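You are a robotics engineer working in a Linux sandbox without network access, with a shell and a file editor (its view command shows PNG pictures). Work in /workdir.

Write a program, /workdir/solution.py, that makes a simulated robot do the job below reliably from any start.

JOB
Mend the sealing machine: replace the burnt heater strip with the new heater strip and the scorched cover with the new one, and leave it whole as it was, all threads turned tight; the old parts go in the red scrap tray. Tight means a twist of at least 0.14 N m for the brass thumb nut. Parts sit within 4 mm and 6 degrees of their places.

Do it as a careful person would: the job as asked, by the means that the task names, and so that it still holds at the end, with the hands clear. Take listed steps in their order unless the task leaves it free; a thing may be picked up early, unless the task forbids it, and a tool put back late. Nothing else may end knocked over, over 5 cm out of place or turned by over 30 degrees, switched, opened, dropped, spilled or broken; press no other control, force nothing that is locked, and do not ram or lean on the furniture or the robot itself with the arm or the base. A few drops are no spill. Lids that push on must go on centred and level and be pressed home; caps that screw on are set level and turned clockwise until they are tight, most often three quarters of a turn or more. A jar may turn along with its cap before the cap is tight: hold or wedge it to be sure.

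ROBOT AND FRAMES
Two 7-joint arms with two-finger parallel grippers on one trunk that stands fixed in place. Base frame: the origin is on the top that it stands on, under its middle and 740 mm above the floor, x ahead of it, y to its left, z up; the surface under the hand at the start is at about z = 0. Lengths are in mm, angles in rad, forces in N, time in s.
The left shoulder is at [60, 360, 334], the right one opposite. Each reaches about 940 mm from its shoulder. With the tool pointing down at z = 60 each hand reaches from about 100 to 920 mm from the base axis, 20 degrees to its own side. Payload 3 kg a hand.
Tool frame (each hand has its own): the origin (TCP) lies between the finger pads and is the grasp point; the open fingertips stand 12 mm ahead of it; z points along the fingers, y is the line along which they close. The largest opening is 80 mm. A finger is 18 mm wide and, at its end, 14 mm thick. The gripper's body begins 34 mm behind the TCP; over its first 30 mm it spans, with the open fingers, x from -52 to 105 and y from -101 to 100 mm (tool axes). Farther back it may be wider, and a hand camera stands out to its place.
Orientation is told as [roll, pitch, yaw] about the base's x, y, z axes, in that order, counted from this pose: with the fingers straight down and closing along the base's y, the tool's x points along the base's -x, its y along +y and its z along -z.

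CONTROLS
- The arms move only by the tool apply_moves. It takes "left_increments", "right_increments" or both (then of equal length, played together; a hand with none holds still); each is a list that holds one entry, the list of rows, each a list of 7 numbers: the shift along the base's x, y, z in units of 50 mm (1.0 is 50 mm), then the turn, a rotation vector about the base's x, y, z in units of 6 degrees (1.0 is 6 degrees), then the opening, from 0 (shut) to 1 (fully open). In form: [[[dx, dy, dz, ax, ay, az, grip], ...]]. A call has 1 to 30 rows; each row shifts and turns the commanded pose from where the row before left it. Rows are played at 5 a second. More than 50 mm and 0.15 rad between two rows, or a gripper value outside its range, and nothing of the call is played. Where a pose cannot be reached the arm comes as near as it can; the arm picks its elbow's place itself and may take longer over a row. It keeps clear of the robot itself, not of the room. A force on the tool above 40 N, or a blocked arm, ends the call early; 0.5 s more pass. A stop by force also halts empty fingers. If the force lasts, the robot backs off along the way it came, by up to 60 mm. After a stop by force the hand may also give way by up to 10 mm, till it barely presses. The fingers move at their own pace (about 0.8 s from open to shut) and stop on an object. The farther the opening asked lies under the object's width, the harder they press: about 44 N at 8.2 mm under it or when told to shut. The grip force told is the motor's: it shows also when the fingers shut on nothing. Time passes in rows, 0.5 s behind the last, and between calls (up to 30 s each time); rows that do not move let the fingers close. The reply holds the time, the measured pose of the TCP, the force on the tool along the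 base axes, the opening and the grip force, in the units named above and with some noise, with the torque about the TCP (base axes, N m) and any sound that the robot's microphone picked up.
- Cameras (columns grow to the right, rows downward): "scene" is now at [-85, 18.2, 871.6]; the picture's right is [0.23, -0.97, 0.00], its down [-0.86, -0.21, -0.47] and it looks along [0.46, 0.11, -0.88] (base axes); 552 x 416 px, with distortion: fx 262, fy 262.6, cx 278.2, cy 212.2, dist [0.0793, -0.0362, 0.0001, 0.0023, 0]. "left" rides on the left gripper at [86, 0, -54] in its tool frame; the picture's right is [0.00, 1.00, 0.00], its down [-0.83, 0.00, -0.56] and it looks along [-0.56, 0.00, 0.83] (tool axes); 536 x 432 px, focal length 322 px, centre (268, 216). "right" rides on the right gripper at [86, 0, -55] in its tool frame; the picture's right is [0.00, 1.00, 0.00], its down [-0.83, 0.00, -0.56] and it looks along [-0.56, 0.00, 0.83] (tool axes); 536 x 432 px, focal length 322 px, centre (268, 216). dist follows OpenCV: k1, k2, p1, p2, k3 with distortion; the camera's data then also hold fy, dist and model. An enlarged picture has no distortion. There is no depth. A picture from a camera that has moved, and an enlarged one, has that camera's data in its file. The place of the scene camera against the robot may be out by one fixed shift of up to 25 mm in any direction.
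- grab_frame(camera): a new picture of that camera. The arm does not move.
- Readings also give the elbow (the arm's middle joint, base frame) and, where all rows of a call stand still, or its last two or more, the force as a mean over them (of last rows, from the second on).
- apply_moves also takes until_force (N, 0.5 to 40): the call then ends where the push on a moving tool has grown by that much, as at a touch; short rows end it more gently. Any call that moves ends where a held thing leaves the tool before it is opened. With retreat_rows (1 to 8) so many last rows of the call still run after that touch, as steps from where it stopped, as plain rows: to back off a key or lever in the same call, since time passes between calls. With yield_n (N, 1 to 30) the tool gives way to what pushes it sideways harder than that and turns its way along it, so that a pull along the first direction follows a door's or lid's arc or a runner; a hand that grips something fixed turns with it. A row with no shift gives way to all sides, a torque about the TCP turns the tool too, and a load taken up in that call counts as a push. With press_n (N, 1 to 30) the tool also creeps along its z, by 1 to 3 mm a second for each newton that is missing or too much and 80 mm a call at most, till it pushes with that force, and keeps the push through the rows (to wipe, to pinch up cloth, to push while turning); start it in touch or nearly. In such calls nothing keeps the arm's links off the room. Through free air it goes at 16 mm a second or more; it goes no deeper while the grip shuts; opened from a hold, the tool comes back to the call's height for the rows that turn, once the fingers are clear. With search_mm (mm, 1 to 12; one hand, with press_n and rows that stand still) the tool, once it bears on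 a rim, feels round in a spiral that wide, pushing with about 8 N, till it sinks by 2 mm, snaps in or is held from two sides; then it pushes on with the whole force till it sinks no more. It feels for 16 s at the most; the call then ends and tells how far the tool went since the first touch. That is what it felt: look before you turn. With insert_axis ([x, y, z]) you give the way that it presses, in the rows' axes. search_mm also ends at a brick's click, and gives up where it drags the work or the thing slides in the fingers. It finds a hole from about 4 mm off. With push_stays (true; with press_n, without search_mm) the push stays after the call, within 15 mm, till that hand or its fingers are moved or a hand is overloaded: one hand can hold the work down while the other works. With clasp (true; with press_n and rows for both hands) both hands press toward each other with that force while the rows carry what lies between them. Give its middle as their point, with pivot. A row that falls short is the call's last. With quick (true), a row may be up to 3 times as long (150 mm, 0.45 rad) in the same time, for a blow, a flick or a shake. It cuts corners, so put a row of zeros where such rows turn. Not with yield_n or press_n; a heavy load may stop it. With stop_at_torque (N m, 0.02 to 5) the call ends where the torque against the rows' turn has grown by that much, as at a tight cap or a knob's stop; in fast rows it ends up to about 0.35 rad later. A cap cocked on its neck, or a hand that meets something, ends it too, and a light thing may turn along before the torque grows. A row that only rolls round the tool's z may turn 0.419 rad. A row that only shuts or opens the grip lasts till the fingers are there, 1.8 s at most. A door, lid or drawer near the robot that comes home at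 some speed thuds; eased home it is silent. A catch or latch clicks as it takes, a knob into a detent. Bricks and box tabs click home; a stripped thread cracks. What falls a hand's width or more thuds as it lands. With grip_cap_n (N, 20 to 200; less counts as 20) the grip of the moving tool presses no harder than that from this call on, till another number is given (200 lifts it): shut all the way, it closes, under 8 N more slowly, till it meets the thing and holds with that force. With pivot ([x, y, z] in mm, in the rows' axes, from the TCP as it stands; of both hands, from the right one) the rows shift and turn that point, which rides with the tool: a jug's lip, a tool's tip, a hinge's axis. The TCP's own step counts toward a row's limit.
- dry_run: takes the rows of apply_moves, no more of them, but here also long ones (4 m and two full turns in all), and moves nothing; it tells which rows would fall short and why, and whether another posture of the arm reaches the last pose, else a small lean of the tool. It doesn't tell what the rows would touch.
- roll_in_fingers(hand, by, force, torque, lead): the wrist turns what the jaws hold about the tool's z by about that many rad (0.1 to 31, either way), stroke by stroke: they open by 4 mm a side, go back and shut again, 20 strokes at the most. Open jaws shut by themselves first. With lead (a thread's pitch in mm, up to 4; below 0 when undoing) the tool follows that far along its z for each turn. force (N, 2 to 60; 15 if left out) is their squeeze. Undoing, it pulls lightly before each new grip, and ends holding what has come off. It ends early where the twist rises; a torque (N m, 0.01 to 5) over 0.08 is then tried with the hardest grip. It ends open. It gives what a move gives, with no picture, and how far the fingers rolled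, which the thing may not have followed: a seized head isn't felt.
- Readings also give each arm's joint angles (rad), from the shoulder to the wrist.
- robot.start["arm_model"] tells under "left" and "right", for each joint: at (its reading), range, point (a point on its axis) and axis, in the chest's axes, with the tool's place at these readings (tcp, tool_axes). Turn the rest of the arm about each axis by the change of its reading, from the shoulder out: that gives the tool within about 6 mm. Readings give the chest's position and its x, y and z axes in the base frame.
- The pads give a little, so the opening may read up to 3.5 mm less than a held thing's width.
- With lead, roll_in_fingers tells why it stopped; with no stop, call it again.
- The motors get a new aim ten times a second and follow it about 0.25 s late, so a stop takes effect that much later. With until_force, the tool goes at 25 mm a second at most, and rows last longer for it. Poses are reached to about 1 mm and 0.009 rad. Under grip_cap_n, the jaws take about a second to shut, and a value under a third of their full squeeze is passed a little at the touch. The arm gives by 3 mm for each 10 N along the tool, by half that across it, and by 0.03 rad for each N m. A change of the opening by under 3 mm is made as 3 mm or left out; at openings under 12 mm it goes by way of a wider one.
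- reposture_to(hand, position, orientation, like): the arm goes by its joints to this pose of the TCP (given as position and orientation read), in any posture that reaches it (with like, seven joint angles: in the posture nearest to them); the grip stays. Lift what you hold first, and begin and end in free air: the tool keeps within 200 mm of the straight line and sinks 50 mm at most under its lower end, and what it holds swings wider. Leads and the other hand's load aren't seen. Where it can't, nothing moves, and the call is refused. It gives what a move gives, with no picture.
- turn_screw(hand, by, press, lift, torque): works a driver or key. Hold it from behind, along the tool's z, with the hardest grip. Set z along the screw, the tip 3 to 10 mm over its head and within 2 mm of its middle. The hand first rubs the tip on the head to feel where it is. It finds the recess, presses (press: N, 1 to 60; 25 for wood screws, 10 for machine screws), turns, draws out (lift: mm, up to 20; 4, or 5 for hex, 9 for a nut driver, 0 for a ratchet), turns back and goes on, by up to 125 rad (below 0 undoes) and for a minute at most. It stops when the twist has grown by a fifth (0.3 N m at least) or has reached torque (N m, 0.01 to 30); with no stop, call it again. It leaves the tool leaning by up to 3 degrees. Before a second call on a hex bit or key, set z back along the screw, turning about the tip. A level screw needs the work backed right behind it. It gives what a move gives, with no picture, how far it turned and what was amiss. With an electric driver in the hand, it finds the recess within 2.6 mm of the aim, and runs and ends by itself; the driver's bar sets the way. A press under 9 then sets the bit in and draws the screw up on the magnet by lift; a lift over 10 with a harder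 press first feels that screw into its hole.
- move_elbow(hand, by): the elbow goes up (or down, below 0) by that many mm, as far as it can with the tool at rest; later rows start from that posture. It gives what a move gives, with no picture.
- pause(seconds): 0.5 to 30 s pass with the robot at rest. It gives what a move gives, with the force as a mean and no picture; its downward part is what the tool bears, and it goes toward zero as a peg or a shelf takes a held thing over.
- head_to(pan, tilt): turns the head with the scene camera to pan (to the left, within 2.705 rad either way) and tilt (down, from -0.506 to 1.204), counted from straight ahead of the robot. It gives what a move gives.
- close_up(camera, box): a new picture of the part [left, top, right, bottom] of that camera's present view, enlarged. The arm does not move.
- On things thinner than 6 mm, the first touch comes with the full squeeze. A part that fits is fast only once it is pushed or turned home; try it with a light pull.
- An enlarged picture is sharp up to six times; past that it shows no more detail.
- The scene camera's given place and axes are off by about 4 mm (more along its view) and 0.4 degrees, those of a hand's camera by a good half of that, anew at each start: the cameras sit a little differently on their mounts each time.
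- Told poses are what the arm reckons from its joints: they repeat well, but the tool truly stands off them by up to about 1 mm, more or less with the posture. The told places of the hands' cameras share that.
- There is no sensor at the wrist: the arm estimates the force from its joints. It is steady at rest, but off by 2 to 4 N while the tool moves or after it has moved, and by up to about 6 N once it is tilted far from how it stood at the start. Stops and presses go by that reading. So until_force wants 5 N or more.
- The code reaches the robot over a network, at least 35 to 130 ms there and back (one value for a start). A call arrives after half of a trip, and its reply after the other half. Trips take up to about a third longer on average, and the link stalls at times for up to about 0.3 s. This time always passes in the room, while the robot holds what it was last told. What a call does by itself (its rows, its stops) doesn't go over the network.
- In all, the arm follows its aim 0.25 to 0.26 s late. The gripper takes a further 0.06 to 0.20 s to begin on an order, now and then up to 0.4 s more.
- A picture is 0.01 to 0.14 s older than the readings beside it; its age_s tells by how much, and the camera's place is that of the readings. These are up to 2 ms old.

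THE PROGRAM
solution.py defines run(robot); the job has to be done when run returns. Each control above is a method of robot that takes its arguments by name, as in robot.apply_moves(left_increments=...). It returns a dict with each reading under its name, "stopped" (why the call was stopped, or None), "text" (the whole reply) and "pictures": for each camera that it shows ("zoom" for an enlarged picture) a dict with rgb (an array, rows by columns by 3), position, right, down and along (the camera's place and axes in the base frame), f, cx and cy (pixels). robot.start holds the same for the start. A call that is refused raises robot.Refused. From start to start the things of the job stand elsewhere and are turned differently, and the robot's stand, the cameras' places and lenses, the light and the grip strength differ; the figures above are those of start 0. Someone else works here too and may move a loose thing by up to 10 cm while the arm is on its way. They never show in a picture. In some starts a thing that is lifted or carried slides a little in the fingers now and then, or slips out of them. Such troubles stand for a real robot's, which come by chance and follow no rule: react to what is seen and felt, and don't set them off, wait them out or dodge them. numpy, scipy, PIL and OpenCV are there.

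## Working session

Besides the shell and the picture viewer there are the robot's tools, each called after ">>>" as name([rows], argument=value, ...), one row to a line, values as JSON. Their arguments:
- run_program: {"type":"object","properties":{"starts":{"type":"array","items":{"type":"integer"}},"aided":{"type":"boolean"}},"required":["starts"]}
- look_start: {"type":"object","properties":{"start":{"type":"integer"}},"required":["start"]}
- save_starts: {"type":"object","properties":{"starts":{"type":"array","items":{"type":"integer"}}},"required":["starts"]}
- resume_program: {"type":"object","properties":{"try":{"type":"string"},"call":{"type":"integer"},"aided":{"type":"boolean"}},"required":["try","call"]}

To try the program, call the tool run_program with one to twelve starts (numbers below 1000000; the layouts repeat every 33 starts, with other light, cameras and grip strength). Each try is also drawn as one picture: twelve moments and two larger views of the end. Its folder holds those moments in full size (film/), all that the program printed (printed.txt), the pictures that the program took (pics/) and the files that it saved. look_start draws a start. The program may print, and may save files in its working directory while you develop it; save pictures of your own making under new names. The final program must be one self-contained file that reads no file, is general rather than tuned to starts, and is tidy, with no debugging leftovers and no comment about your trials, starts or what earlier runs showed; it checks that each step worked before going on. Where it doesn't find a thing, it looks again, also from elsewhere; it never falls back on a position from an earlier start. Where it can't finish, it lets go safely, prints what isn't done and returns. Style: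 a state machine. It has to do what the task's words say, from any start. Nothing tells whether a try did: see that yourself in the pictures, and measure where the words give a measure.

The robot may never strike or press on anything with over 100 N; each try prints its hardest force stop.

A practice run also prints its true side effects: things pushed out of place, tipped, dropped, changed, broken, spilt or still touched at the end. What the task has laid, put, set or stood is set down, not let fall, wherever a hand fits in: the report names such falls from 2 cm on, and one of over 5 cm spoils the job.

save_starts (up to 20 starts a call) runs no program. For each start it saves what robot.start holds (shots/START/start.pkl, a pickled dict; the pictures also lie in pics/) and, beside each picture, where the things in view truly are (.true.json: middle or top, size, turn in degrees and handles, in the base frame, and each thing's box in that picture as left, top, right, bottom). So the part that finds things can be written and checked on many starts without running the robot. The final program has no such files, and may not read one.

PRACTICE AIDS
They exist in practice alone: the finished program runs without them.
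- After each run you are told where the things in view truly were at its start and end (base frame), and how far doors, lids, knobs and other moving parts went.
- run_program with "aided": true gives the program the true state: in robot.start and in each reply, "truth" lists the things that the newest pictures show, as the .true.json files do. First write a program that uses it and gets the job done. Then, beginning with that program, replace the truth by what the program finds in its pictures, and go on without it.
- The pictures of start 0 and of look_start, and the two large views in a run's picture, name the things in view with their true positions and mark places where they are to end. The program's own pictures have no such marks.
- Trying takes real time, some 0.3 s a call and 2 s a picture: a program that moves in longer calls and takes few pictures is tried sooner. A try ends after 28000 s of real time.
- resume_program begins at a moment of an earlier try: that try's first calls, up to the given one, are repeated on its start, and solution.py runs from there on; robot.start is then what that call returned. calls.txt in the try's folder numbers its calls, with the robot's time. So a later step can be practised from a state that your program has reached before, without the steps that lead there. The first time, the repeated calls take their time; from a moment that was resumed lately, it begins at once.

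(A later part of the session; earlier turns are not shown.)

>>> run_program(starts=[0,3,31,7,24,13,1,2,4,6,8,10], aided=true)

```text
start 0: the program ran to its end; ended at 890 s after 468 calls; force stops 0; side effects: none; picture: runs/029_start0/film.png
truly, at the start (base frame, mm): bar sealer middle [286.0, 144.0, 44.0], turned -87.0 degrees; new heater strip middle [255.0, 448.0, 21.0], turned -3.0 degrees; new cover middle [258.0, 510.0, 15.0], turned -3.0 degrees; clip frame middle [261.0, 142.0, 66.0], turned -87.0 degrees; brass thumb nut middle [253.0, 270.0, 74.0], turned -87.0 degrees; brass thumb nut middle [268.0, 14.0, 74.0], turned -87.0 degrees; burnt heater strip middle [261.0, 142.0, 65.0], turned -87.0 degrees; scorched cover middle [261.0, 142.0, 61.0], turned -87.0 degrees; red scrap tray top [281.0, -158.0, 6.0], turned -92.0 degrees; sealer leaflet middle [543.0, 155.0, 133.0], turned -87.0 degrees; bar sealer arm middle [382.0, 149.0, 122.0], turned to 135.0 degrees (shut 0.0, open 135.0); spares tray middle [256.0, 484.0, 9.0], turned -93.0 degrees
truly, at the end (base frame, mm): bar sealer middle [284.0, 143.0, 44.0], turned -86.0 degrees; new heater strip middle [259.0, 142.0, 64.0], turned -87.0 degrees; new cover middle [260.0, 142.0, 61.0], turned -86.0 degrees; clip frame middle [259.0, 141.0, 66.0], turned -86.0 degrees; brass thumb nut middle [251.0, 269.0, 74.0], turned 43.0 degrees; brass thumb nut middle [268.0, 14.0, 74.0], turned -128.0 degrees; burnt heater strip middle [279.0, -189.0, 9.0], turned 178.0 degrees; scorched cover middle [282.0, -132.0, 15.0], turned 178.0 degrees; red scrap tray top [281.0, -158.0, 6.0], turned -92.0 degrees; red scrap tray middle [281.0, -158.0, 12.0], turned -92.0 degrees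; bar sealer arm middle [381.0, 149.0, 122.0], turned to 135.0 degrees (shut 0.0, open 135.0); sealer leaflet middle [543.0, 155.0, 133.0], turned -87.0 degrees
truly, parts that move: bar sealer arm turns from 0 (shut) to 135 (open) degrees: 135 at the start, 135 to 135 on the way, 135 at the end
The sealer is mended.
t 890.0

start 3: the program ran to its end; ended at 981 s after 503 calls; force stops 0; side effects: none; picture: runs/029_start3/film.png
truly, at the start (base frame, mm): bar sealer middle [236.0, 151.0, 44.0], turned -87.0 degrees; new heater strip middle [295.0, 435.0, 21.0], turned -6.0 degrees; new cover middle [302.0, 496.0, 15.0], turned -6.0 degrees; clip frame middle [212.0, 149.0, 66.0], turned -87.0 degrees; brass thumb nut middle [204.0, 277.0, 74.0], turned -87.0 degrees; brass thumb nut middle [219.0, 21.0, 74.0], turned -87.0 degrees; burnt heater strip middle [212.0, 149.0, 65.0], turned -87.0 degrees; scorched cover middle [212.0, 149.0, 61.0], turned -87.0 degrees; red scrap tray top [372.0, -163.0, 6.0], turned -95.0 degrees; sealer leaflet middle [519.0, 156.0, 133.0], turned -90.0 degrees; spares tray middle [299.0, 471.0, 9.0], turned -96.0 degrees; bar sealer arm middle [333.0, 156.0, 122.0], turned to 135.0 degrees (shut 0.0, open 135.0)
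truly, at the end (base frame, mm): bar sealer middle [235.0, 149.0, 44.0], turned -87.0 degrees; new heater strip middle [210.0, 148.0, 64.0], turned -87.0 degrees; new cover middle [210.0, 147.0, 61.0], turned -87.0 degrees; clip frame middle [210.0, 148.0, 66.0], turned -86.0 degrees; brass thumb nut middle [203.0, 275.0, 74.0], turned 102.0 degrees; brass thumb nut middle [217.0, 20.0, 74.0], turned 120.0 degrees; burnt heater strip middle [370.0, -194.0, 9.0], turned 175.0 degrees; scorched cover middle [374.0, -137.0, 15.0], turned 175.0 degrees; red scrap tray top [372.0, -163.0, 6.0], turned -95.0 degrees; red scrap tray middle [372.0, -163.0, 12.0], turned -95.0 degrees; sealer leaflet middle [519.0, 156.0, 133.0], turned -90.0 degrees
truly, parts that move: bar sealer arm turns from 0 (shut) to 135 (open) degrees: 135 at the start, 135 to 135 on the way, 135 at the end
The sealer is mended.
t 980.7

start 31: the program ran to its end; ended at 952 s after 506 calls; force stops 0; side effects: none; picture: runs/029_start31/film.png
truly, at the start (base frame, mm): bar sealer middle [289.0, 54.0, 44.0], turned -87.0 degrees; new heater strip middle [345.0, 359.0, 21.0], turned -3.0 degrees; new cover middle [348.0, 421.0, 15.0], turned -3.0 degrees; clip frame middle [264.0, 53.0, 66.0], turned -87.0 degrees; brass thumb nut middle [257.0, 180.0, 74.0], turned -87.0 degrees; brass thumb nut middle [271.0, -75.0, 74.0], turned -87.0 degrees; burnt heater strip middle [264.0, 53.0, 65.0], turned -87.0 degrees; scorched cover middle [264.0, 53.0, 61.0], turned -87.0 degrees; red scrap tray top [320.0, -263.0, 6.0], turned -84.0 degrees; sealer leaflet middle [560.0, 58.0, 133.0], turned -90.0 degrees; bar sealer arm middle [386.0, 59.0, 122.0], turned to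 135.0 degrees (shut 0.0, open 135.0); spares tray middle [347.0, 395.0, 9.0], turned -93.0 degrees
truly, at the end (base frame, mm): bar sealer middle [289.0, 51.0, 44.0], turned -87.0 degrees; new heater strip middle [264.0, 51.0, 64.0], turned -87.0 degrees; new cover middle [263.0, 50.0, 61.0], turned -87.0 degrees; clip frame middle [264.0, 50.0, 66.0], turned -87.0 degrees; brass thumb nut middle [257.0, 178.0, 74.0], turned -154.0 degrees; brass thumb nut middle [271.0, -78.0, 74.0], turned 143.0 degrees; burnt heater strip middle [323.0, -294.0, 9.0], turned -174.0 degrees; scorched cover middle [321.0, -237.0, 15.0], turned -175.0 degrees; red scrap tray top [320.0, -263.0, 6.0], turned -84.0 degrees; red scrap tray middle [320.0, -263.0, 12.0], turned -84.0 degrees; bar sealer arm middle [386.0, 57.0, 122.0], turned to 135.0 degrees (shut 0.0, open 135.0); sealer leaflet middle [560.0, 58.0, 133.0], turned -90.0 degrees
truly, parts that move: bar sealer arm turns from 0 (shut) to 135 (open) degrees: 135 at the start, 135 to 135 on the way, 135 at the end
The sealer is mended.
t 951.9

start 7: the program ran to its end; ended at 966 s after 523 calls; force stops 0; side effects: none; picture: runs/029_start7/film.png
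truly, at the start (base frame, mm): bar sealer middle [272.0, 152.0, 44.0], turned -91.0 degrees; new heater strip middle [361.0, 442.0, 21.0], turned -6.0 degrees; new cover middle [367.0, 504.0, 15.0], turned -6.0 degrees; clip frame middle [247.0, 152.0, 66.0], turned -91.0 degrees; brass thumb nut middle [248.0, 280.0, 74.0], turned -91.0 degrees; brass thumb nut middle [246.0, 24.0, 74.0], turned -91.0 degrees; burnt heater strip middle [247.0, 152.0, 65.0], turned -91.0 degrees; scorched cover middle [247.0, 152.0, 61.0], turned -91.0 degrees; red scrap tray top [246.0, -129.0, 6.0], turned -82.0 degrees; sealer leaflet middle [552.0, 154.0, 133.0], turned -89.0 degrees; bar sealer arm middle [369.0, 151.0, 122.0], turned to 135.0 degrees (shut 0.0, open 135.0); spares tray middle [364.0, 478.0, 9.0], turned -96.0 degrees
truly, at the end (base frame, mm): bar sealer middle [271.0, 152.0, 44.0], turned -91.0 degrees; new heater strip middle [246.0, 151.0, 64.0], turned -91.0 degrees; new cover middle [247.0, 151.0, 61.0], turned -91.0 degrees; clip frame middle [246.0, 152.0, 66.0], turned -91.0 degrees; brass thumb nut middle [248.0, 280.0, 74.0], turned -66.0 degrees; brass thumb nut middle [245.0, 24.0, 74.0], turned -130.0 degrees; burnt heater strip middle [252.0, -160.0, 9.0], turned -172.0 degrees; scorched cover middle [243.0, -104.0, 15.0], turned -172.0 degrees; red scrap tray top [246.0, -129.0, 6.0], turned -82.0 degrees; red scrap tray middle [246.0, -129.0, 12.0], turned -82.0 degrees; bar sealer arm middle [368.0, 150.0, 122.0], turned to 135.0 degrees (shut 0.0, open 135.0); sealer leaflet middle [552.0, 154.0, 133.0], turned -89.0 degrees; spares tray middle [364.0, 478.0, 9.0], turned -96.0 degrees
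truly, parts that move: bar sealer arm turns from 0 (shut) to 135 (open) degrees: 135 at the start, 135 to 135 on the way, 135 at the end
The sealer is mended.
t 965.7

start 24: the program ran to its end; ended at 1626 s after 655 calls; force stops 0; side effects: none; picture: runs/029_start24/film.png
truly, at the start (base frame, mm): bar sealer middle [225.0, 91.0, 44.0], turned -90.0 degrees; new heater strip middle [309.0, 404.0, 21.0], turned -2.0 degrees; new cover middle [312.0, 466.0, 15.0], turned -2.0 degrees; clip frame middle [200.0, 91.0, 66.0], turned -90.0 degrees; brass thumb nut middle [201.0, 219.0, 74.0], turned -90.0 degrees; brass thumb nut middle [200.0, -37.0, 74.0], turned -90.0 degrees; burnt heater strip middle [200.0, 91.0, 65.0], turned -90.0 degrees; scorched cover middle [200.0, 91.0, 61.0], turned -90.0 degrees; red scrap tray top [289.0, -214.0, 6.0], turned -90.0 degrees; sealer leaflet middle [455.0, 102.0, 133.0], turned -92.0 degrees; bar sealer arm middle [322.0, 91.0, 122.0], turned to 135.0 degrees (shut 0.0, open 135.0); spares tray middle [311.0, 440.0, 9.0], turned -92.0 degrees; red scrap tray middle [289.0, -214.0, 12.0], turned -90.0 degrees
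truly, at the end (base frame, mm): bar sealer middle [224.0, 90.0, 44.0], turned -90.0 degrees; new heater strip middle [199.0, 91.0, 64.0], turned -91.0 degrees; new cover middle [199.0, 89.0, 61.0], turned -90.0 degrees; clip frame middle [410.0, -314.0, 24.0], turned -164.0 degrees; brass thumb nut middle [200.0, 218.0, 74.0], turned 114.0 degrees; brass thumb nut middle [198.0, -38.0, 74.0], turned -175.0 degrees; burnt heater strip middle [289.0, -244.0, 9.0], turned 180.0 degrees; scorched cover middle [291.0, -186.0, 15.0], turned 179.0 degrees; red scrap tray top [289.0, -214.0, 6.0], turned -90.0 degrees; sealer leaflet middle [455.0, 102.0, 133.0], turned -92.0 degrees; bar sealer arm middle [322.0, 89.0, 122.0], turned to 135.0 degrees (shut 0.0, open 135.0); red scrap tray middle [289.0, -214.0, 12.0], turned -90.0 degrees
truly, parts that move: bar sealer arm turns from 0 (shut) to 135 (open) degrees: 135 at the start, 135 to 135 on the way, 135 at the end
frame_on: the clip frame has left the fingers.
retrieve: the clip frame is nowhere to be seen.
retrieve: the clip frame is nowhere to be seen.
retrieve: the clip frame is nowhere to be seen.
retrieve: the clip frame is nowhere to be seen.
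retrieve: the clip frame is nowhere to be seen.
retrieve: the clip frame is nowhere to be seen.
Not done: frame on, frame home, inspect, hands clear
t 1625.9

start 13: the program ran to its end; ended at 930 s after 471 calls; force stops 0; side effects: none; picture: runs/029_start13/film.png
truly, at the start (base frame, mm): bar sealer middle [290.0, 135.0, 44.0], turned -94.0 degrees; new heater strip middle [266.0, 462.0, 21.0], turned -17.0 degrees; new cover middle [284.0, 522.0, 15.0], turned -17.0 degrees; clip frame middle [265.0, 137.0, 66.0], turned -94.0 degrees; brass thumb nut middle [275.0, 265.0, 74.0], turned -94.0 degrees; brass thumb nut middle [256.0, 9.0, 74.0], turned -94.0 degrees; burnt heater strip middle [265.0, 137.0, 65.0], turned -94.0 degrees; scorched cover middle [265.0, 137.0, 61.0], turned -94.0 degrees; red scrap tray top [239.0, -157.0, 6.0], turned -99.0 degrees; sealer leaflet middle [526.0, 155.0, 133.0], turned -92.0 degrees; bar sealer arm middle [387.0, 128.0, 122.0], turned to 135.0 degrees (shut 0.0, open 135.0); spares tray middle [277.0, 497.0, 9.0], turned -107.0 degrees
truly, at the end (base frame, mm): bar sealer middle [290.0, 135.0, 44.0], turned -94.0 degrees; new heater strip middle [266.0, 136.0, 64.0], turned -94.0 degrees; new cover middle [265.0, 136.0, 61.0], turned -94.0 degrees; clip frame middle [265.0, 137.0, 66.0], turned -94.0 degrees; brass thumb nut middle [275.0, 264.0, 74.0], turned -132.0 degrees; brass thumb nut middle [255.0, 9.0, 74.0], turned -124.0 degrees; burnt heater strip middle [237.0, -189.0, 9.0], turned 171.0 degrees; scorched cover middle [242.0, -131.0, 15.0], turned 171.0 degrees; red scrap tray top [238.0, -157.0, 6.0], turned -99.0 degrees; red scrap tray middle [238.0, -157.0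, 12.0], turned -99.0 degrees; bar sealer arm middle [387.0, 127.0, 122.0], turned to 135.0 degrees (shut 0.0, open 135.0); sealer leaflet middle [526.0, 155.0, 133.0], turned -92.0 degrees
truly, parts that move: bar sealer arm turns from 0 (shut) to 135 (open) degrees: 135 at the start, 135 to 135 on the way, 135 at the end
The sealer is mended.
t 929.5

start 1: the program ran to its end; ended at 895 s after 479 calls; force stops 0; side effects: none; picture: runs/029_start1/film.png
truly, at the start (base frame, mm): bar sealer middle [286.0, 125.0, 44.0], turned -90.0 degrees; new heater strip middle [331.0, 453.0, 21.0], turned 5.0 degrees; new cover middle [325.0, 515.0, 15.0], turned 5.0 degrees; clip frame middle [261.0, 125.0, 66.0], turned -90.0 degrees; brass thumb nut middle [262.0, 253.0, 74.0], turned -90.0 degrees; brass thumb nut middle [260.0, -3.0, 74.0], turned -90.0 degrees; burnt heater strip middle [261.0, 125.0, 65.0], turned -90.0 degrees; scorched cover middle [261.0, 125.0, 61.0], turned -90.0 degrees; red scrap tray top [294.0, -122.0, 6.0], turned -90.0 degrees; bar sealer arm middle [383.0, 124.0, 122.0], turned to 135.0 degrees (shut 0.0, open 135.0); sealer leaflet middle [572.0, 156.0, 133.0], turned -90.0 degrees; spares tray middle [327.0, 489.0, 9.0], turned -85.0 degrees; red scrap tray middle [294.0, -122.0, 12.0], turned -90.0 degrees
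truly, at the end (base frame, mm): bar sealer middle [285.0, 124.0, 44.0], turned -90.0 degrees; new heater strip middle [260.0, 125.0, 64.0], turned -90.0 degrees; new cover middle [261.0, 125.0, 61.0], turned -90.0 degrees; clip frame middle [260.0, 125.0, 66.0], turned -90.0 degrees; brass thumb nut middle [261.0, 253.0, 74.0], turned -138.0 degrees; brass thumb nut middle [260.0, -3.0, 74.0], turned -132.0 degrees; burnt heater strip middle [295.0, -152.0, 9.0], turned 179.0 degrees; scorched cover middle [352.0, -96.0, 15.0], turned 180.0 degrees; red scrap tray top [294.0, -122.0, 6.0], turned -90.0 degrees; red scrap tray middle [294.0, -122.0, 12.0], turned -90.0 degrees; bar sealer arm middle [383.0, 124.0, 122.0], turned to 135.0 degrees (shut 0.0, open 135.0); sealer leaflet middle [572.0, 156.0, 133.0], turned -90.0 degrees
truly, parts that move: bar sealer arm turns from 0 (shut) to 135 (open) degrees: 135 at the start, 135 to 135 on the way, 135 at the end
The sealer is mended.
t 895.0

start 2: the program ran to its end; ended at 931 s after 481 calls; force stops 0; side effects: none; picture: runs/029_start2/film.png
truly, at the start (base frame, mm): bar sealer middle [289.0, 152.0, 44.0], turned -85.0 degrees; new heater strip middle [307.0, 454.0, 21.0], turned -6.0 degrees; new cover middle [314.0, 516.0, 15.0], turned -6.0 degrees; clip frame middle [264.0, 150.0, 66.0], turned -85.0 degrees; brass thumb nut middle [253.0, 278.0, 74.0], turned -85.0 degrees; brass thumb nut middle [276.0, 23.0, 74.0], turned -85.0 degrees; burnt heater strip middle [264.0, 150.0, 65.0], turned -85.0 degrees; scorched cover middle [264.0, 150.0, 61.0], turned -85.0 degrees; red scrap tray top [255.0, -157.0, 6.0], turned -100.0 degrees; bar sealer arm middle [386.0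, 161.0, 122.0], turned to 135.0 degrees (shut 0.0, open 135.0); sealer leaflet middle [560.0, 158.0, 133.0], turned -90.0 degrees; spares tray middle [311.0, 490.0, 9.0], turned -96.0 degrees; red scrap tray middle [255.0, -157.0, 12.0], turned -100.0 degrees
truly, at the end (base frame, mm): bar sealer middle [289.0, 152.0, 44.0], turned -85.0 degrees; new heater strip middle [264.0, 150.0, 64.0], turned -85.0 degrees; new cover middle [264.0, 149.0, 61.0], turned -84.0 degrees; clip frame middle [264.0, 150.0, 66.0], turned -85.0 degrees; brass thumb nut middle [253.0, 277.0, 74.0], turned 47.0 degrees; brass thumb nut middle [276.0, 22.0, 74.0], turned 55.0 degrees; burnt heater strip middle [248.0, -187.0, 9.0], turned 170.0 degrees; scorched cover middle [256.0, -132.0, 15.0], turned 170.0 degrees; red scrap tray top [255.0, -157.0, 6.0], turned -100.0 degrees; red scrap tray middle [255.0, -157.0, 12.0], turned -100.0 degrees; bar sealer arm middle [386.0, 161.0, 122.0], turned to 135.0 degrees (shut 0.0, open 135.0); sealer leaflet middle [560.0, 158.0, 133.0], turned -90.0 degrees
truly, parts that move: bar sealer arm turns from 0 (shut) to 135 (open) degrees: 135 at the start, 135 to 135 on the way, 135 at the end
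The sealer is mended.
t 931.5

start 4: the program ran to its end; ended at 958 s after 477 calls; force stops 1, the hardest at 40 N; side effects: none; picture: runs/029_start4/film.png
truly, at the start (base frame, mm): bar sealer middle [274.0, 157.0, 44.0], turned -90.0 degrees; new heater strip middle [331.0, 432.0, 21.0], turned 3.0 degrees; new cover middle [328.0, 494.0, 15.0], turned 3.0 degrees; clip frame middle [249.0, 157.0, 66.0], turned -90.0 degrees; brass thumb nut middle [249.0, 285.0, 74.0], turned -90.0 degrees; brass thumb nut middle [248.0, 29.0, 74.0], turned -90.0 degrees; burnt heater strip middle [249.0, 157.0, 65.0], turned -90.0 degrees; scorched cover middle [249.0, 157.0, 61.0], turned -90.0 degrees; red scrap tray top [264.0, -164.0, 6.0], turned -85.0 degrees; sealer leaflet middle [544.0, 161.0, 133.0], turned -90.0 degrees; bar sealer arm middle [371.0, 156.0, 122.0], turned to 135.0 degrees (shut 0.0, open 135.0); spares tray middle [329.0, 468.0, 9.0], turned -87.0 degrees
truly, at the end (base frame, mm): bar sealer middle [273.0, 156.0, 44.0], turned -90.0 degrees; new heater strip middle [248.0, 156.0, 64.0], turned -91.0 degrees; new cover middle [248.0, 156.0, 61.0], turned -91.0 degrees; clip frame middle [248.0, 156.0, 66.0], turned -90.0 degrees; brass thumb nut middle [249.0, 284.0, 74.0], turned -119.0 degrees; brass thumb nut middle [247.0, 28.0, 74.0], turned -50.0 degrees; burnt heater strip middle [268.0, -195.0, 9.0], turned -175.0 degrees; scorched cover middle [262.0, -139.0, 15.0], turned -175.0 degrees; red scrap tray top [264.0, -164.0, 6.0], turned -85.0 degrees; red scrap tray middle [264.0, -164.0, 12.0], turned -85.0 degrees; bar sealer arm middle [370.0, 155.0, 122.0], turned to 135.0 degrees (shut 0.0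, open 135.0); sealer leaflet middle [544.0, 161.0, 133.0], turned -90.0 degrees
truly, parts that move: bar sealer arm turns from 0 (shut) to 135 (open) degrees: 135 at the start, 135 to 135 on the way, 135 at the end
The sealer is mended.
t 957.7

start 6: the program ran to its end; ended at 881 s after 471 calls; force stops 0; side effects: none; picture: runs/029_start6/film.png
truly, at the start (base frame, mm): bar sealer middle [285.0, 133.0, 44.0], turned -94.0 degrees; new heater strip middle [289.0, 458.0, 21.0], turned 14.0 degrees; new cover middle [273.0, 518.0, 15.0], turned 14.0 degrees; clip frame middle [260.0, 135.0, 66.0], turned -94.0 degrees; brass thumb nut middle [269.0, 263.0, 74.0], turned -94.0 degrees; brass thumb nut middle [252.0, 7.0, 74.0], turned -94.0 degrees; burnt heater strip middle [260.0, 135.0, 65.0], turned -94.0 degrees; scorched cover middle [260.0, 135.0, 61.0], turned -94.0 degrees; red scrap tray top [283.0, -155.0, 6.0], turned -80.0 degrees; bar sealer arm middle [382.0, 127.0, 122.0], turned to 135.0 degrees (shut 0.0, open 135.0); sealer leaflet middle [582.0, 176.0, 133.0], turned -90.0 degrees; spares tray middle [280.0, 493.0, 9.0], turned -76.0 degrees
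truly, at the end (base frame, mm): bar sealer middle [284.0, 133.0, 44.0], turned -93.0 degrees; new heater strip middle [259.0, 135.0, 64.0], turned -94.0 degrees; new cover middle [259.0, 134.0, 61.0], turned -93.0 degrees; clip frame middle [260.0, 134.0, 66.0], turned -93.0 degrees; brass thumb nut middle [267.0, 262.0, 74.0], turned 91.0 degrees; brass thumb nut middle [252.0, 7.0, 74.0], turned 47.0 degrees; burnt heater strip middle [288.0, -185.0, 9.0], turned -170.0 degrees; scorched cover middle [279.0, -129.0, 15.0], turned -170.0 degrees; red scrap tray top [283.0, -155.0, 6.0], turned -80.0 degrees; red scrap tray middle [283.0, -155.0, 12.0], turned -80.0 degrees; sealer leaflet middle [582.0, 176.0, 133.0], turned -90.0 degrees; bar sealer arm middle [381.0, 127.0, 122.0], turned to 135.0 degrees (shut 0.0, open 135.0)
truly, parts that move: bar sealer arm turns from 0 (shut) to 135 (open) degrees: 135 at the start, 135 to 135 on the way, 135 at the end
The sealer is mended.
t 881.3

start 8: the program ran to its end; ended at 887 s after 465 calls; force stops 0; side effects: none; picture: runs/029_start8/film.png
truly, at the start (base frame, mm): bar sealer middle [284.0, 113.0, 44.0], turned -94.0 degrees; new heater strip middle [288.0, 461.0, 21.0], turned 12.0 degrees; new cover middle [275.0, 522.0, 15.0], turned 12.0 degrees; clip frame middle [259.0, 115.0, 66.0], turned -94.0 degrees; brass thumb nut middle [267.0, 243.0, 74.0], turned -94.0 degrees; brass thumb nut middle [251.0, -13.0, 74.0], turned -94.0 degrees; burnt heater strip middle [259.0, 115.0, 65.0], turned -94.0 degrees; scorched cover middle [259.0, 115.0, 61.0], turned -94.0 degrees; red scrap tray top [253.0, -160.0, 6.0], turned -101.0 degrees; bar sealer arm middle [380.0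, 107.0, 122.0], turned to 135.0 degrees (shut 0.0, open 135.0); spares tray middle [280.0, 496.0, 9.0], turned -78.0 degrees; sealer leaflet middle [578.0, 159.0, 133.0], turned -89.0 degrees
truly, at the end (base frame, mm): bar sealer middle [283.0, 113.0, 44.0], turned -94.0 degrees; new heater strip middle [258.0, 115.0, 64.0], turned -94.0 degrees; new cover middle [258.0, 114.0, 61.0], turned -94.0 degrees; clip frame middle [258.0, 115.0, 66.0], turned -94.0 degrees; brass thumb nut middle [266.0, 242.0, 74.0], turned 121.0 degrees; brass thumb nut middle [249.0, -13.0, 74.0], turned 92.0 degrees; burnt heater strip middle [246.0, -190.0, 9.0], turned 169.0 degrees; scorched cover middle [286.0, -140.0, 15.0], turned 169.0 degrees; red scrap tray top [253.0, -160.0, 6.0], turned -101.0 degrees; red scrap tray middle [253.0, -160.0, 12.0], turned -101.0 degrees; bar sealer arm middle [380.0, 107.0, 122.0], turned to 135.0 degrees (shut 0.0, open 135.0); sealer leaflet middle [578.0, 159.0, 133.0], turned -89.0 degrees
truly, parts that move: bar sealer arm turns from 0 (shut) to 135 (open) degrees: 135 at the start, 135 to 135 on the way, 135 at the end
The sealer is mended.
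t 886.9

start 10: the program ran to its end; ended at 917 s after 469 calls; force stops 0; side effects: none; picture: runs/029_start10/film.png
truly, at the start (base frame, mm): bar sealer middle [270.0, 158.0, 44.0], turned -90.0 degrees; new heater strip middle [322.0, 457.0, 21.0], turned 3.0 degrees; new cover middle [319.0, 519.0, 15.0], turned 3.0 degrees; clip frame middle [245.0, 158.0, 66.0], turned -90.0 degrees; brass thumb nut middle [245.0, 286.0, 74.0], turned -90.0 degrees; brass thumb nut middle [245.0, 30.0, 74.0], turned -90.0 degrees; burnt heater strip middle [245.0, 158.0, 65.0], turned -90.0 degrees; scorched cover middle [245.0, 158.0, 61.0], turned -90.0 degrees; red scrap tray top [266.0, -155.0, 6.0], turned -90.0 degrees; sealer leaflet middle [520.0, 155.0, 133.0], turned -93.0 degrees; bar sealer arm middle [367.0, 158.0, 122.0], turned to 135.0 degrees (shut 0.0, open 135.0); spares tray middle [320.0, 493.0, 9.0], turned -87.0 degrees
truly, at the end (base frame, mm): bar sealer middle [270.0, 158.0, 44.0], turned -90.0 degrees; new heater strip middle [244.0, 157.0, 64.0], turned -90.0 degrees; new cover middle [245.0, 157.0, 61.0], turned -90.0 degrees; clip frame middle [245.0, 158.0, 66.0], turned -90.0 degrees; brass thumb nut middle [245.0, 286.0, 74.0], turned 3.0 degrees; brass thumb nut middle [244.0, 30.0, 74.0], turned -11.0 degrees; burnt heater strip middle [264.0, -186.0, 9.0], turned 180.0 degrees; scorched cover middle [265.0, -129.0, 15.0], turned 180.0 degrees; red scrap tray top [266.0, -155.0, 6.0], turned -90.0 degrees; red scrap tray middle [266.0, -155.0, 12.0], turned -90.0 degrees; bar sealer arm middle [367.0, 158.0, 122.0], turned to 135.0 degrees (shut 0.0, open 135.0); sealer leaflet middle [520.0, 155.0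, 133.0], turned -93.0 degrees
truly, parts that move: bar sealer arm turns from 0 (shut) to 135 (open) degrees: 135 at the start, 135 to 135 on the way, 135 at the end
The sealer is mended.
t 917.2
```

View /workdir/runs/029_start24/film.png

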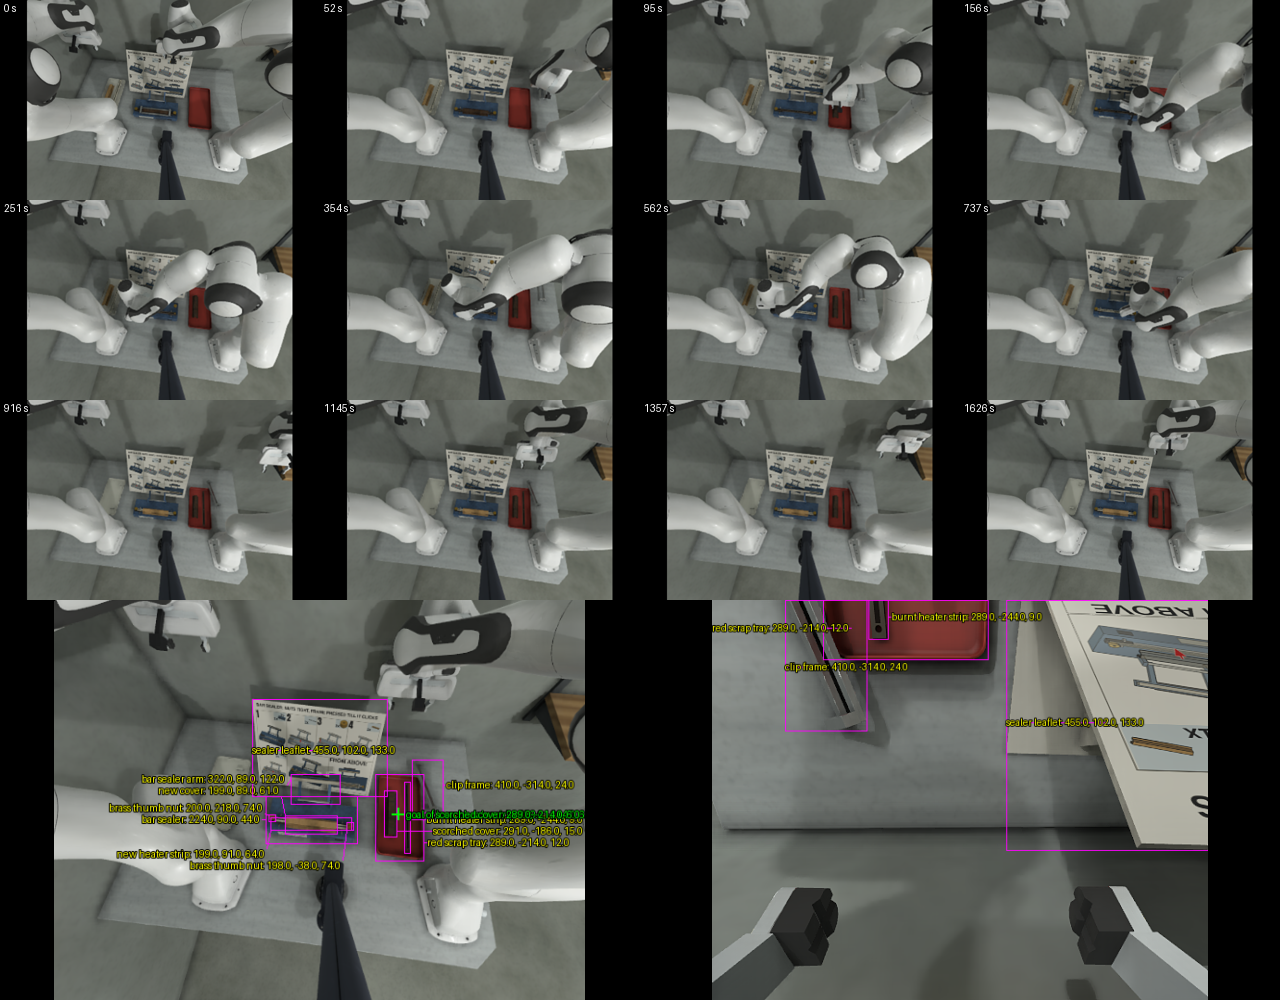

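```bash
cd /workdir/runs; sed -n '/STATE new_strip_on/,/STATE left_nut_on/p' 029_start0/log.txt | cut -c1-230 | head -50; echo; sed -n '/STATE frame_home/,/STATE inspect/p' 029_start4/log.txt | cut -c1-330
```

```text
== STATE new_strip_on call 196 t 396.1
  < route left   -> z320 (260.6 449.2 99.1 | -180.0 -30.0 177.26) [0.1s]
  #198 401.5 L apply n11 [260.3, 449.0, 99.2] [-2.9 30.  -0.3] F [-0.6, -1.6, 2.6] Tz 0.14 w 28.1 q [-0.3  0.  -0.2]   
  < hover left new strip   -> (-35.0 0.0 7.5 | 180.0 -30.0 180.00) [0.3s]
    fit new strip pic [37] d (1.3 -1.0 0.4 | 0.0 0.0 -0.09) s0.97 n83 sp [0.38 0.04 0.59] truth err [-0.7  0.5  0.4] 0.17 tilt 0
  < spot left new strip -> 1.83 [0.1s]
  #200 402.8 L apply n3 [235.4, 449.0, 53.1] [-2.9 30.  -0.3] F [-0.5, -1.9, 3.3] Tz 0.08 w 28.1 q [-0.4 -0.  -0.1]   
    fit new strip pic [38] d (0.4 -0.0 0.3 | 0.0 0.0 -0.01) s0.96 n81 sp [0.28 0.04 0.48] truth err [-0.3  0.5  0.3] 0.17 tilt 0
  < spot left new strip -> 0.41 [0.1s]
  #202 404.3 L apply n4 [235.9, 450.2, 53.4] [-2.9 30.  -0.3] F [-0.8, -1.9, 3.3] Tz 0.16 w 28.1 q [-0.4 -0.  -0.1]   
  #203 405.6 L apply n4 [235.9, 449.3, 53.6] [-2.6 30.1  0.3] F [-0.8, -1.7, 2.8] Tz 0.06 w 28.1 q [-0.4 -0.  -0.1]   
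  #204 410.0 L apply n19 [219.8, 450.4, 25.6] [-2.6 30.1  0.3] F [-1.9, -3.0, 2.4] Tz 0.08 w 28.1 q [-0.4 -0.1  0. ] {'until_force': 8.0}  
    fit new strip pic [39] d (-0.1 -0.1 0.1 | -0.0 0.0 0.03) s0.97 n81 sp [0.23 0.06 0.39] truth err [-0.4  0.3  0.1] 0.20 tilt 0
  < spot left new strip -> 0.24 [0.1s]
  < close_in left new strip  -> True [0.3s]
  #206 411.5 L apply n2 [219.8, 450.4, 25.6] [-2.6 30.1  0.3] F [-2.0, -3.0, 2.5] Tz 0.07 w 13.0 q [-0.4 -0.1  0. ]   
  < close_on left new strip -> True [0.0s]
  #207 415.9 L apply n19 [219.1, 450.3, 48.8] [-2.6 30.1  0.3] F [-0.7, -1.4, 0.9] Tz 0.04 w 13.0 q [-0.4 -0.1 -0.1] {'until_force': 12.0}  
  #208 416.6 L apply n2 [220.5, 450.6, 53.3] [-2.6 30.1  0.3] F [-0.7, -1.5, 1.1] Tz -0.07 w 13.0 q [-0.4 -0.1 -0.1]   {'left hand out of reach, a': 'row 1 (row 1: joint 4 at its end (1 is at the shoulder); short by 6.0 mm and 0.0
    fit new strip pic [40] d (0.4 -0.1 0.1 | -0.0 0.4 -0.13) s0.97 n78 sp [0.35 0.07 0.99] truth err [ 0.8 -0.1  0.8] 0.15 tilt 0
  < route left   -> z227 (232.9 175.5 114.3 | 180.0 -29.7 93.64) [0.1s]
  #211 424.0 L apply n27 [232.5, 175.7, 113.8] [-86.7  29.8  -0.4] F [-1.8, -0.8, 0.8] Tz 0.15 w 13.0 q [ 1.4 -0.4 -0.2]   
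    fit new strip pic [41] d (-2.5 0.1 -1.0 | -0.0 -4.7 0.25) s0.77 n61 sp [0.58 0.11 1.19] truth err [-0.5  2.  16.5] -0.35 tilt 10
    fit new strip pic [41] d (-1.4 0.1 -0.4 | 0.0 0.6 0.26) s0.98 n76 sp [0.52 0.08 1.02] truth err [-0.3 -0.1 26.3] -0.29 tilt 10
    fit new strip pic [41] d (-0.5 0.1 0.1 | -0.0 -2.2 0.27) s0.97 n76 sp [0.54 0.08 1.03] truth err [-0.3 -0.8 24.4] -0.28 tilt 10
    fit new strip pic [41] d (0.8 0.2 -0.6 | -0.0 -4.2 0.30) s0.87 n73 sp [0.5  0.09 1.14] truth err [-0.2 -1.8 21.4] -0.27 tilt 10
    fit new strip pic [41] d (-2.8 0.1 -1.6 | -0.0 -5.5 0.23) s0.78 n61 sp [0.59 0.1  1.15] truth err [-0.5  2.2 17.9] -0.36 tilt 10
    fit new strip pic [41] d (-2.1 -0.1 -1.3 | 0.0 -3.2 -0.02) s0.58 n42 sp [0.89 0.11 1.23] truth err [-0.7  2.2 15.8] -0.65 tilt 10
    fit new strip pic [41] d (-0.6 -0.1 -2.0 | 0.0 -4.8 -0.03) s0.56 n41 sp [0.66 0.11 1.23] truth err [-0.7  1.6 12.7] -0.68 tilt 10
    fit new strip pic [41] d (-0.4 -0.0 -1.1 | 0.0 -2.8 -0.08) s0.43 n33 sp [1.01 0.11 1.27] truth err [-0.7  2.3 11.3] -0.76 tilt 10
    fit new strip pic [41] d (-1.0 0.1 0.5 | 0.0 1.1 0.26) s0.96 n76 sp [0.54 0.08 1.04] truth err [-0.3 -0.2 25.2] -0.29 tilt 10
    fit new strip pic [41] d (-0.1 0.1 0.7 | -0.0 -1.5 0.27) s0.98 n77 sp [0.56 0.08 1.04] truth err [-0.3 -1.1 23.1] -0.29 tilt 10
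    fit new strip pic [41] d (1.1 0.2 -0.1 | -0.0 -3.3 0.31) s0.84 n71 sp [0.49 0.09 1.16] truth err [-0.2 -2.1 19.9] -0.27 tilt 10
    fit new strip pic [41] d (-2.5 0.1 -1.0 | -0.0 -4.7 0.25) s0.77 n61 sp [0.58 0.11 1.19] truth err [-0.5  2.  16.5] -0.35 tilt 10
    fit new strip pic [41] d (-3.7 -0.1 -1.4 | -0.0 -3.8 0.02) s0.61 n46 sp [0.82 0.11 1.22] truth err [-0.8  3.8 13.9] -0.61 tilt 10
    fit new strip pic [41] d (-0.8 -0.1 -1.7 | 0.0 -4.0 -0.04) s0.57 n41 sp [0.66 0.11 1.24] truth err [-0.8  1.8 11.1] -0.69 tilt 10
    fit new strip pic [41] d (-0.4 -0.1 -1.5 | 0.0 -3.1 -0.10) s0.47 n35 sp [1.18 0.11 1.23] truth err [-0.8  2.4  8.9] -0.78 tilt 10
    fit new strip pic [41] d (-0.6 0.1 1.5 | 0.0 1.9 0.27) s0.97 n76 sp [0.57 0.08 1.05] truth err [-0.3 -0.5 23.4] -0.29 tilt 10
    fit new strip pic [41] d (0.5 0.2 1.4 | -0.0 -0.3 0.31) s0.98 n77 sp [0.56 0.08 1.12] truth err [-0.2 -1.6 20.8] -0.26 tilt 10
    fit new strip pic [41] d (1.6 0.2 0.5 | -0.0 -1.9 0.33) s0.79 n67 sp [0.47 0.1  1.2 ] truth err [-0.1 -2.5 17.5] -0.25 tilt 10
    fit new strip pic [41] d (1.2 0.1 -0.2 | -0.0 -3.5 0.24) s0.66 n55 sp [0.49 0.11 1.22] truth err [-0.3 -1.7 14.3] -0.36 tilt 10
    fit new strip pic [41] d (-1.8 -0.1 -1.1 | -0.0 -4.5 0.11) s0.60 n51 sp [0.62 0.11 1.24] truth err [-0.7  1.8 11. ] -0.51 tilt 10
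    fit new strip pic [41] d (-1.2 -0.2 -1.1 | 0.0 -2.9 -0.04) s0.56 n41 sp [0.63 0.1  1.19] truth err [-0.8  2.1  8.7] -0.69 tilt 10
    fit new strip pic [41] d (0.6 -0.2 -1.4 | 0.0 -3.9 -0.08) s0.58 n39 sp [0.53 0.11 1.2 ] truth err [-0.8  1.4  5.8] -0.75 tilt 10
    fit new strip pic [41] d (-0.1 0.2 2.3 | 0.0 2.9 0.29) s0.96 n76 sp [0.6  0.08 1.1 ] truth err [-0.2 -0.8 21.2] -0.28 tilt 10
    fit new strip pic [41] d (1.1 0.2 1.9 | -0.0 1.0 0.34) s0.88 n73 sp [0.57 0.09 1.14] truth err [-0.1 -2.1 18.5] -0.23 tilt 10
    fit new strip pic [41] d (1.9 0.3 1.2 | -0.0 -0.8 0.36) s0.79 n67 sp [0.48 0.09 1.14] truth err [-0.  -2.8 15.3] -0.23 tilt 10
    fit new strip pic [41] d (3.1 0.1 0.4 | -0.0 -2.2 0.23) s0.73 n62 sp [0.45 0.12 1.23] truth err [-0.2 -3.7 11.8] -0.38 tilt 10
    fit new strip pic [41] d (-0.5 -0.1 -0.5 | -0.0 -3.6 0.12) s0.70 n56 sp [0.54 0.11 1.25] truth err [-0.6  0.6  8.5] -0.51 tilt 10
    fit new strip pic [41] d (1.2 -0.2 -0.6 | 0.0 -2.6 -0.04) s0.55 n44 sp [0.57 0.11 1.19] truth err [-0.7 -0.3  5.8] -0.70 tilt 10

== STATE frame_home call 459 t 922.2
  < route right   -> z154 (247.1 155.0 99.0 | -180.0 0.0 -90.33) [0.1s]
  #461 925.5 R apply n7 [245.9, 154.2, 99.1] [89.8 -0.1  0.3] F [0.1, 0.3, 1.5] Tz 0.06 w 29.2 q [ 1.2 -0.  -0.4]   
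  #462 927.0 R apply n4 [245.7, 154.4, 83.8] [89.8 -0.1  0.3] F [-0.1, 0.3, 3.2] Tz 0.3 w 29.2 q [ 1.2 -0.  -0.4]   
  #463 928.5 R apply n4 [247.4, 154.3, 84.2] [89.8 -0.1 -0.2] F [0.5, 0.7, 2.2] Tz 0.36 w 29.2 q [ 1.2 -0.  -0.4]   
  #464 929.9 R apply n4 [246.8, 155.6, 83.6] [89.8 -0.1 -0.2] F [0.0, 0.9, 1.4] Tz 0.21 w 29.2 q [ 1.2 -0.  -0.4]   
  #465 934.0 R apply n21 [246.9, 155.5, 75.7] [89.8  0.   0.1] F [1.5, 0.1, 2.3] Tz 0.26 w 29.2 q [ 1.2 -0.  -0.4] {'until_force': 6.0} stopped in row 17 (right hand): the force on the tool changed by as much as was asked; the 
  #466 936.3 R apply n8 [247.3, 155.9, 75.6] [89.8  0.   0.1] F [0.2, -4.7, 13.5] Tz 0.26 w 29.2 q [ 1.2 -0.  -0.4] {'press_n': 12}  
  #467 938.5 R apply n8 [247.3, 155.8, 75.5] [89.8 -0.1  0.1] F [1.2, -4.2, 19.2] Tz 0.26 w 29.2 q [ 1.2 -0.  -0.4] {'press_n': 19}  
  #468 940.8 R apply n8 [247.2, 155.2, 74.3] [89.8  0.   0.1] F [-2.2, -9.5, 25.3] Tz 0.18 w 29.2 q [ 1.2 -0.  -0.4] {'press_n': 24}  {'heard': 'snap'}
  #469 941.7 R apply n8 [247.0, 155.2, 74.3] [89.8  0.   0.1] F [0.4, 1.2, 1.5] Tz 0.05 w 29.2 q [ 1.2 -0.  -0.4]  stopped in row 2 (right hand): the force on the tool passed its limit at 40 N (the reading 
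== STATE inspect call 469 t 941.7
```

```bash
cd /workdir/runs; sed -n '/STATE left_nut_on/,/STATE left_nut_tight/p' 029_start31/log.txt | cut -c1-190 | sed -n 14,62p
```

```text
    fit right nut pic [44] d (-0.1 0.0 0.4 | -0.0 -0.0 -0.00) s0.85 n66 sp [0.5  0.11 0.53] truth err [-0.8 -0.9  0.4] 69.04 tilt 0
    fit right nut pic [44] d (-0.1 0.0 0.4 | -0.0 -0.0 -0.00) s0.85 n66 sp [0.5  0.11 0.53] truth err [-0.8 -0.9  0.4] 69.04 tilt 0
    fit right nut pic [44] d (-0.2 0.3 0.1 | -0.0 -0.0 0.00) s0.74 n56 sp [0.76 0.42 0.65] truth err [-0.  -0.1  0.1] 68.04 tilt 0
    fit right nut pic [44] d (-3.9 0.2 -0.1 | -0.0 0.0 0.00) s0.36 n18 sp [0.73 0.46 0.67] truth err [-12.    0.8  -0.1] 68.04 tilt 0
    fit right nut pic [44] d (0.2 -0.7 0.0 | 0.0 -0.0 0.00) s0.51 n25 sp [0.63 0.4  0.65] truth err [-12.7   3.7   0. ] 68.04 tilt 0
    fit right nut pic [44] d (-4.0 0.9 -0.1 | -0.0 0.0 0.00) s0.56 n35 sp [0.3  0.38 0.58] truth err [-57.8   0.3  -0.1] 68.04 tilt 0
    fit right nut pic [44] d (0.2 1.2 -0.0 | -0.0 -0.0 0.00) s0.40 n31 sp [1.24 0.73 0.67] truth err [ 49.6 -23.1  -0. ] 68.04 tilt 0
  < spot right left nut -> 0.07 [0.2s]
  #232 461.6 R apply n4 [307.6, -31.5, 98.4] [ 2.6  0.2 -0.1] F [0.9, -0.6, -0.3] Tz 0.0 w 31.5 q [0.5 0.4 1. ]   
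  #233 463.0 R apply n4 [308.9, -30.6, 97.9] [ 3.1  0.2 -0.1] F [0.3, 0.8, 1.6] Tz -0.06 w 31.5 q [0.5 0.4 1. ]   
  #234 464.4 R apply n4 [308.1, -30.8, 98.2] [ 3.1  0.2 -0.1] F [1.2, -0.8, 2.3] Tz -0.06 w 31.5 q [0.5 0.4 1. ]   
  #235 468.8 R apply n19 [308.0, -31.4, 66.2] [ 3.1  0.2 -0.1] F [1.2, 0.7, 0.9] Tz -0.06 w 31.5 q [0.6 0.3 1. ] {'until_force': 8.0}  
    fit right nut pic [45] d (-0.2 0.1 0.7 | -0.0 -0.0 -0.00) s0.74 n60 sp [0.51 0.08 0.34] truth err [-1.  -0.9  0.7] 69.04 tilt 0
    fit right nut pic [45] d (-0.2 0.1 0.7 | -0.0 -0.0 -0.00) s0.74 n60 sp [0.51 0.08 0.34] truth err [-1.  -0.9  0.7] 69.04 tilt 0
    fit right nut pic [45] d (2.9 1.5 0.1 | -0.0 -0.0 0.00) s0.54 n32 sp [0.93 0.59 0.65] truth err [-13.8   6.1   0.1] 68.04 tilt 0
    fit right nut pic [45] d (-0.2 1.0 0.0 | 0.0 -0.0 -0.00) s0.54 n36 sp [0.56 0.19 0.48] truth err [ -9.5 -20.3   0. ] 69.04 tilt 0
    fit right nut pic [45] d (-1.8 -0.4 0.2 | 0.0 -0.0 0.00) s0.45 n22 sp [0.58 0.17 0.53] truth err [-21.8  -3.8   0.2] 69.04 tilt 0
    fit right nut pic [45] d (0.3 0.1 0.0 | 0.0 0.0 0.00) s0.85 n47 sp [1.14 0.69 0.66] truth err [ 0.5 -0.3  0. ] 68.04 tilt 0
    fit right nut pic [45] d (-2.9 0.6 -0.4 | 0.0 0.0 0.00) s0.64 n38 sp [0.4  0.49 0.54] truth err [-56.7   0.1  -0.4] 68.04 tilt 0
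  < spot right left nut -> 0.22 [0.2s]
  < close_in right left nut  -> True [0.7s]
  #237 470.5 R apply n2 [308.0, -31.4, 66.1] [ 3.1 -0.2 -0.1] F [-0.3, 1.3, 0.9] Tz -0.14 w 19.8 q [0.6 0.3 1.1]   
  < close_on right left nut -> True [0.0s]
  #238 474.9 R apply n19 [307.7, -31.8, 89.5] [ 3.1 -0.2 -0.1] F [1.7, 0.8, -2.1] Tz -0.12 w 19.8 q [0.6 0.3 1. ] {'until_force': 12.0}  
  #239 475.9 R apply n2 [307.9, -31.4, 99.4] [ 3.1 -0.2 -0.1] F [1.4, 0.9, -2.1] Tz -0.12 w 19.8 q [0.5 0.4 1. ]   
    fit right nut pic [46] d (0.0 0.1 0.8 | -0.0 0.0 0.00) s0.79 n61 sp [0.   0.1  0.08] truth err [-1.1 -0.4  1.1] 68.09 tilt 0
    fit right nut pic [46] d (0.0 0.1 -1.2 | -0.0 0.0 0.00) s0.79 n61 sp [0.   0.1  0.08] truth err [-1.1 -0.4  1.1] 68.09 tilt 0
    fit right nut pic [46] d (0.0 0.1 0.8 | -0.0 0.0 0.00) s0.79 n61 sp [0.   0.1  0.08] truth err [-1.1 -0.4  1.1] 68.09 tilt 0
    fit right nut pic [46] d (-0.0 -0.0 -1.4 | 0.0 0.0 0.00) s0.11 n12 sp [0.   0.18 0.2 ] truth err [-1.1 -0.4 -4.1] 68.09 tilt 0
    fit right nut pic [46] d (0.0 -0.0 1.0 | 0.0 0.0 0.00) s0.22 n15 sp [0.   0.19 0.2 ] truth err [-1.1 -0.4 -4.7] 68.09 tilt 0
    fit right nut pic [46] d (0.0 0.0 0.2 | -0.0 -0.0 0.00) s0.21 n17 sp [0.   0.16 0.2 ] truth err [-1.1 -0.4 -8.5] 68.09 tilt 0
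  < route right   -> z113 (256.6 180.0 113.0 | 180.0 0.0 -42.47) [0.1s]
  #242 482.0 R apply n25 [256.1, 179.8, 114.1] [137.    0.   -0.3] F [0.9, -1.0, 0.0] Tz -0.03 w 19.8 q [ 0.5  0.7 -0.8]   
  #243 483.5 R move_ n0 [256.4, 179.8, 114.0] [137.3   0.2  -0.2] F [1.9, -1.1, -1.1] Tz -0.07 w 19.8 q [ 1.   0.2 -1.1] {'by': 120}  {'right hand out of reach, ': 'row 1'}
  < over_stud left nut -> [ 47.53 227.53] [0.1s]
  #248 485.8 R apply n7 [256.2, 179.6, 113.1] [97.8  0.1  0. ] F [-1.1, 0.7, -1.0] Tz -0.15 w 19.8 q [ 1.2  0.  -0.5]   
    fit right nut pic [47] d (0.0 -0.0 -0.0 | -0.0 0.0 0.00) s0.82 n62 sp [0.   0.11 0.09] truth err [ 0.2 -1.5  0.7] 68.80 tilt 0
    fit right nut pic [47] d (0.0 -0.0 -2.0 | -0.0 0.0 0.00) s0.82 n62 sp [0.   0.11 0.09] truth err [ 0.2 -1.5  0.8] 68.80 tilt 0
    fit right nut pic [47] d (0.0 -0.0 -0.0 | -0.0 0.0 0.00) s0.82 n62 sp [0.   0.11 0.09] truth err [ 0.2 -1.5  0.7] 68.80 tilt 0
    fit right nut pic [47] d (-0.0 -0.0 -2.3 | 0.0 -0.0 -0.00) s0.16 n13 sp [0.   0.19 0.22] truth err [ 0.2 -1.5 -4.5] 68.80 tilt 0
    fit right nut pic [47] d (0.0 -0.0 0.6 | 0.0 -0.0 0.00) s0.16 n14 sp [0.   0.19 0.26] truth err [ 0.2 -1.5 -4.6] 68.80 tilt 0
    fit right nut pic [47] d (-0.0 -0.0 -1.1 | 0.0 -0.0 -0.00) s0.35 n21 sp [0.   0.18 0.23] truth err [ 0.2 -1.5 -9.4] 68.80 tilt 0
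  #250 489.2 R apply n13 [256.3, 180.2, 113.8] [177.5   0.2   0. ] F [1.0, 0.4, -0.7] Tz -0.04 w 19.8 q [ 0.9  0.3 -1.7]   
    fit right nut pic [48] d (0.0 0.0 -0.0 | -0.0 0.0 0.00) s0.80 n63 sp [0.   0.12 0.08] truth err [1.4 0.1 0.4] 68.50 tilt 1
    fit right nut pic [48] d (0.0 0.0 -2.0 | -0.0 0.0 0.00) s0.80 n63 sp [0.   0.12 0.08] truth err [1.4 0.1 0.4] 68.50 tilt 1
    fit right nut pic [48] d (0.0 0.0 -0.0 | -0.0 0.0 0.00) s0.80 n63 sp [0.   0.12 0.08] truth err [1.4 0.1 0.4] 68.50 tilt 1
    fit right nut pic [48] d (-0.0 0.0 -2.7 | -0.0 -0.0 -0.00) s0.25 n20 sp [0.   0.19 0.19] truth err [ 1.4  0.1 -5.3] 68.50 tilt 1
    fit right nut pic [48] d (0.0 -0.0 0.1 | -0.0 0.0 0.00) s0.23 n20 sp [0.   0.18 0.15] truth err [ 1.4  0.2 -5.4] 68.50 tilt 1
    fit right nut pic [48] d (-0.0 -0.0 -0.5 | -0.0 -0.0 0.00) s0.20 n19 sp [0.   0.16 0.16] truth err [ 1.4  0.2 -9.1] 68.50 tilt 1
```

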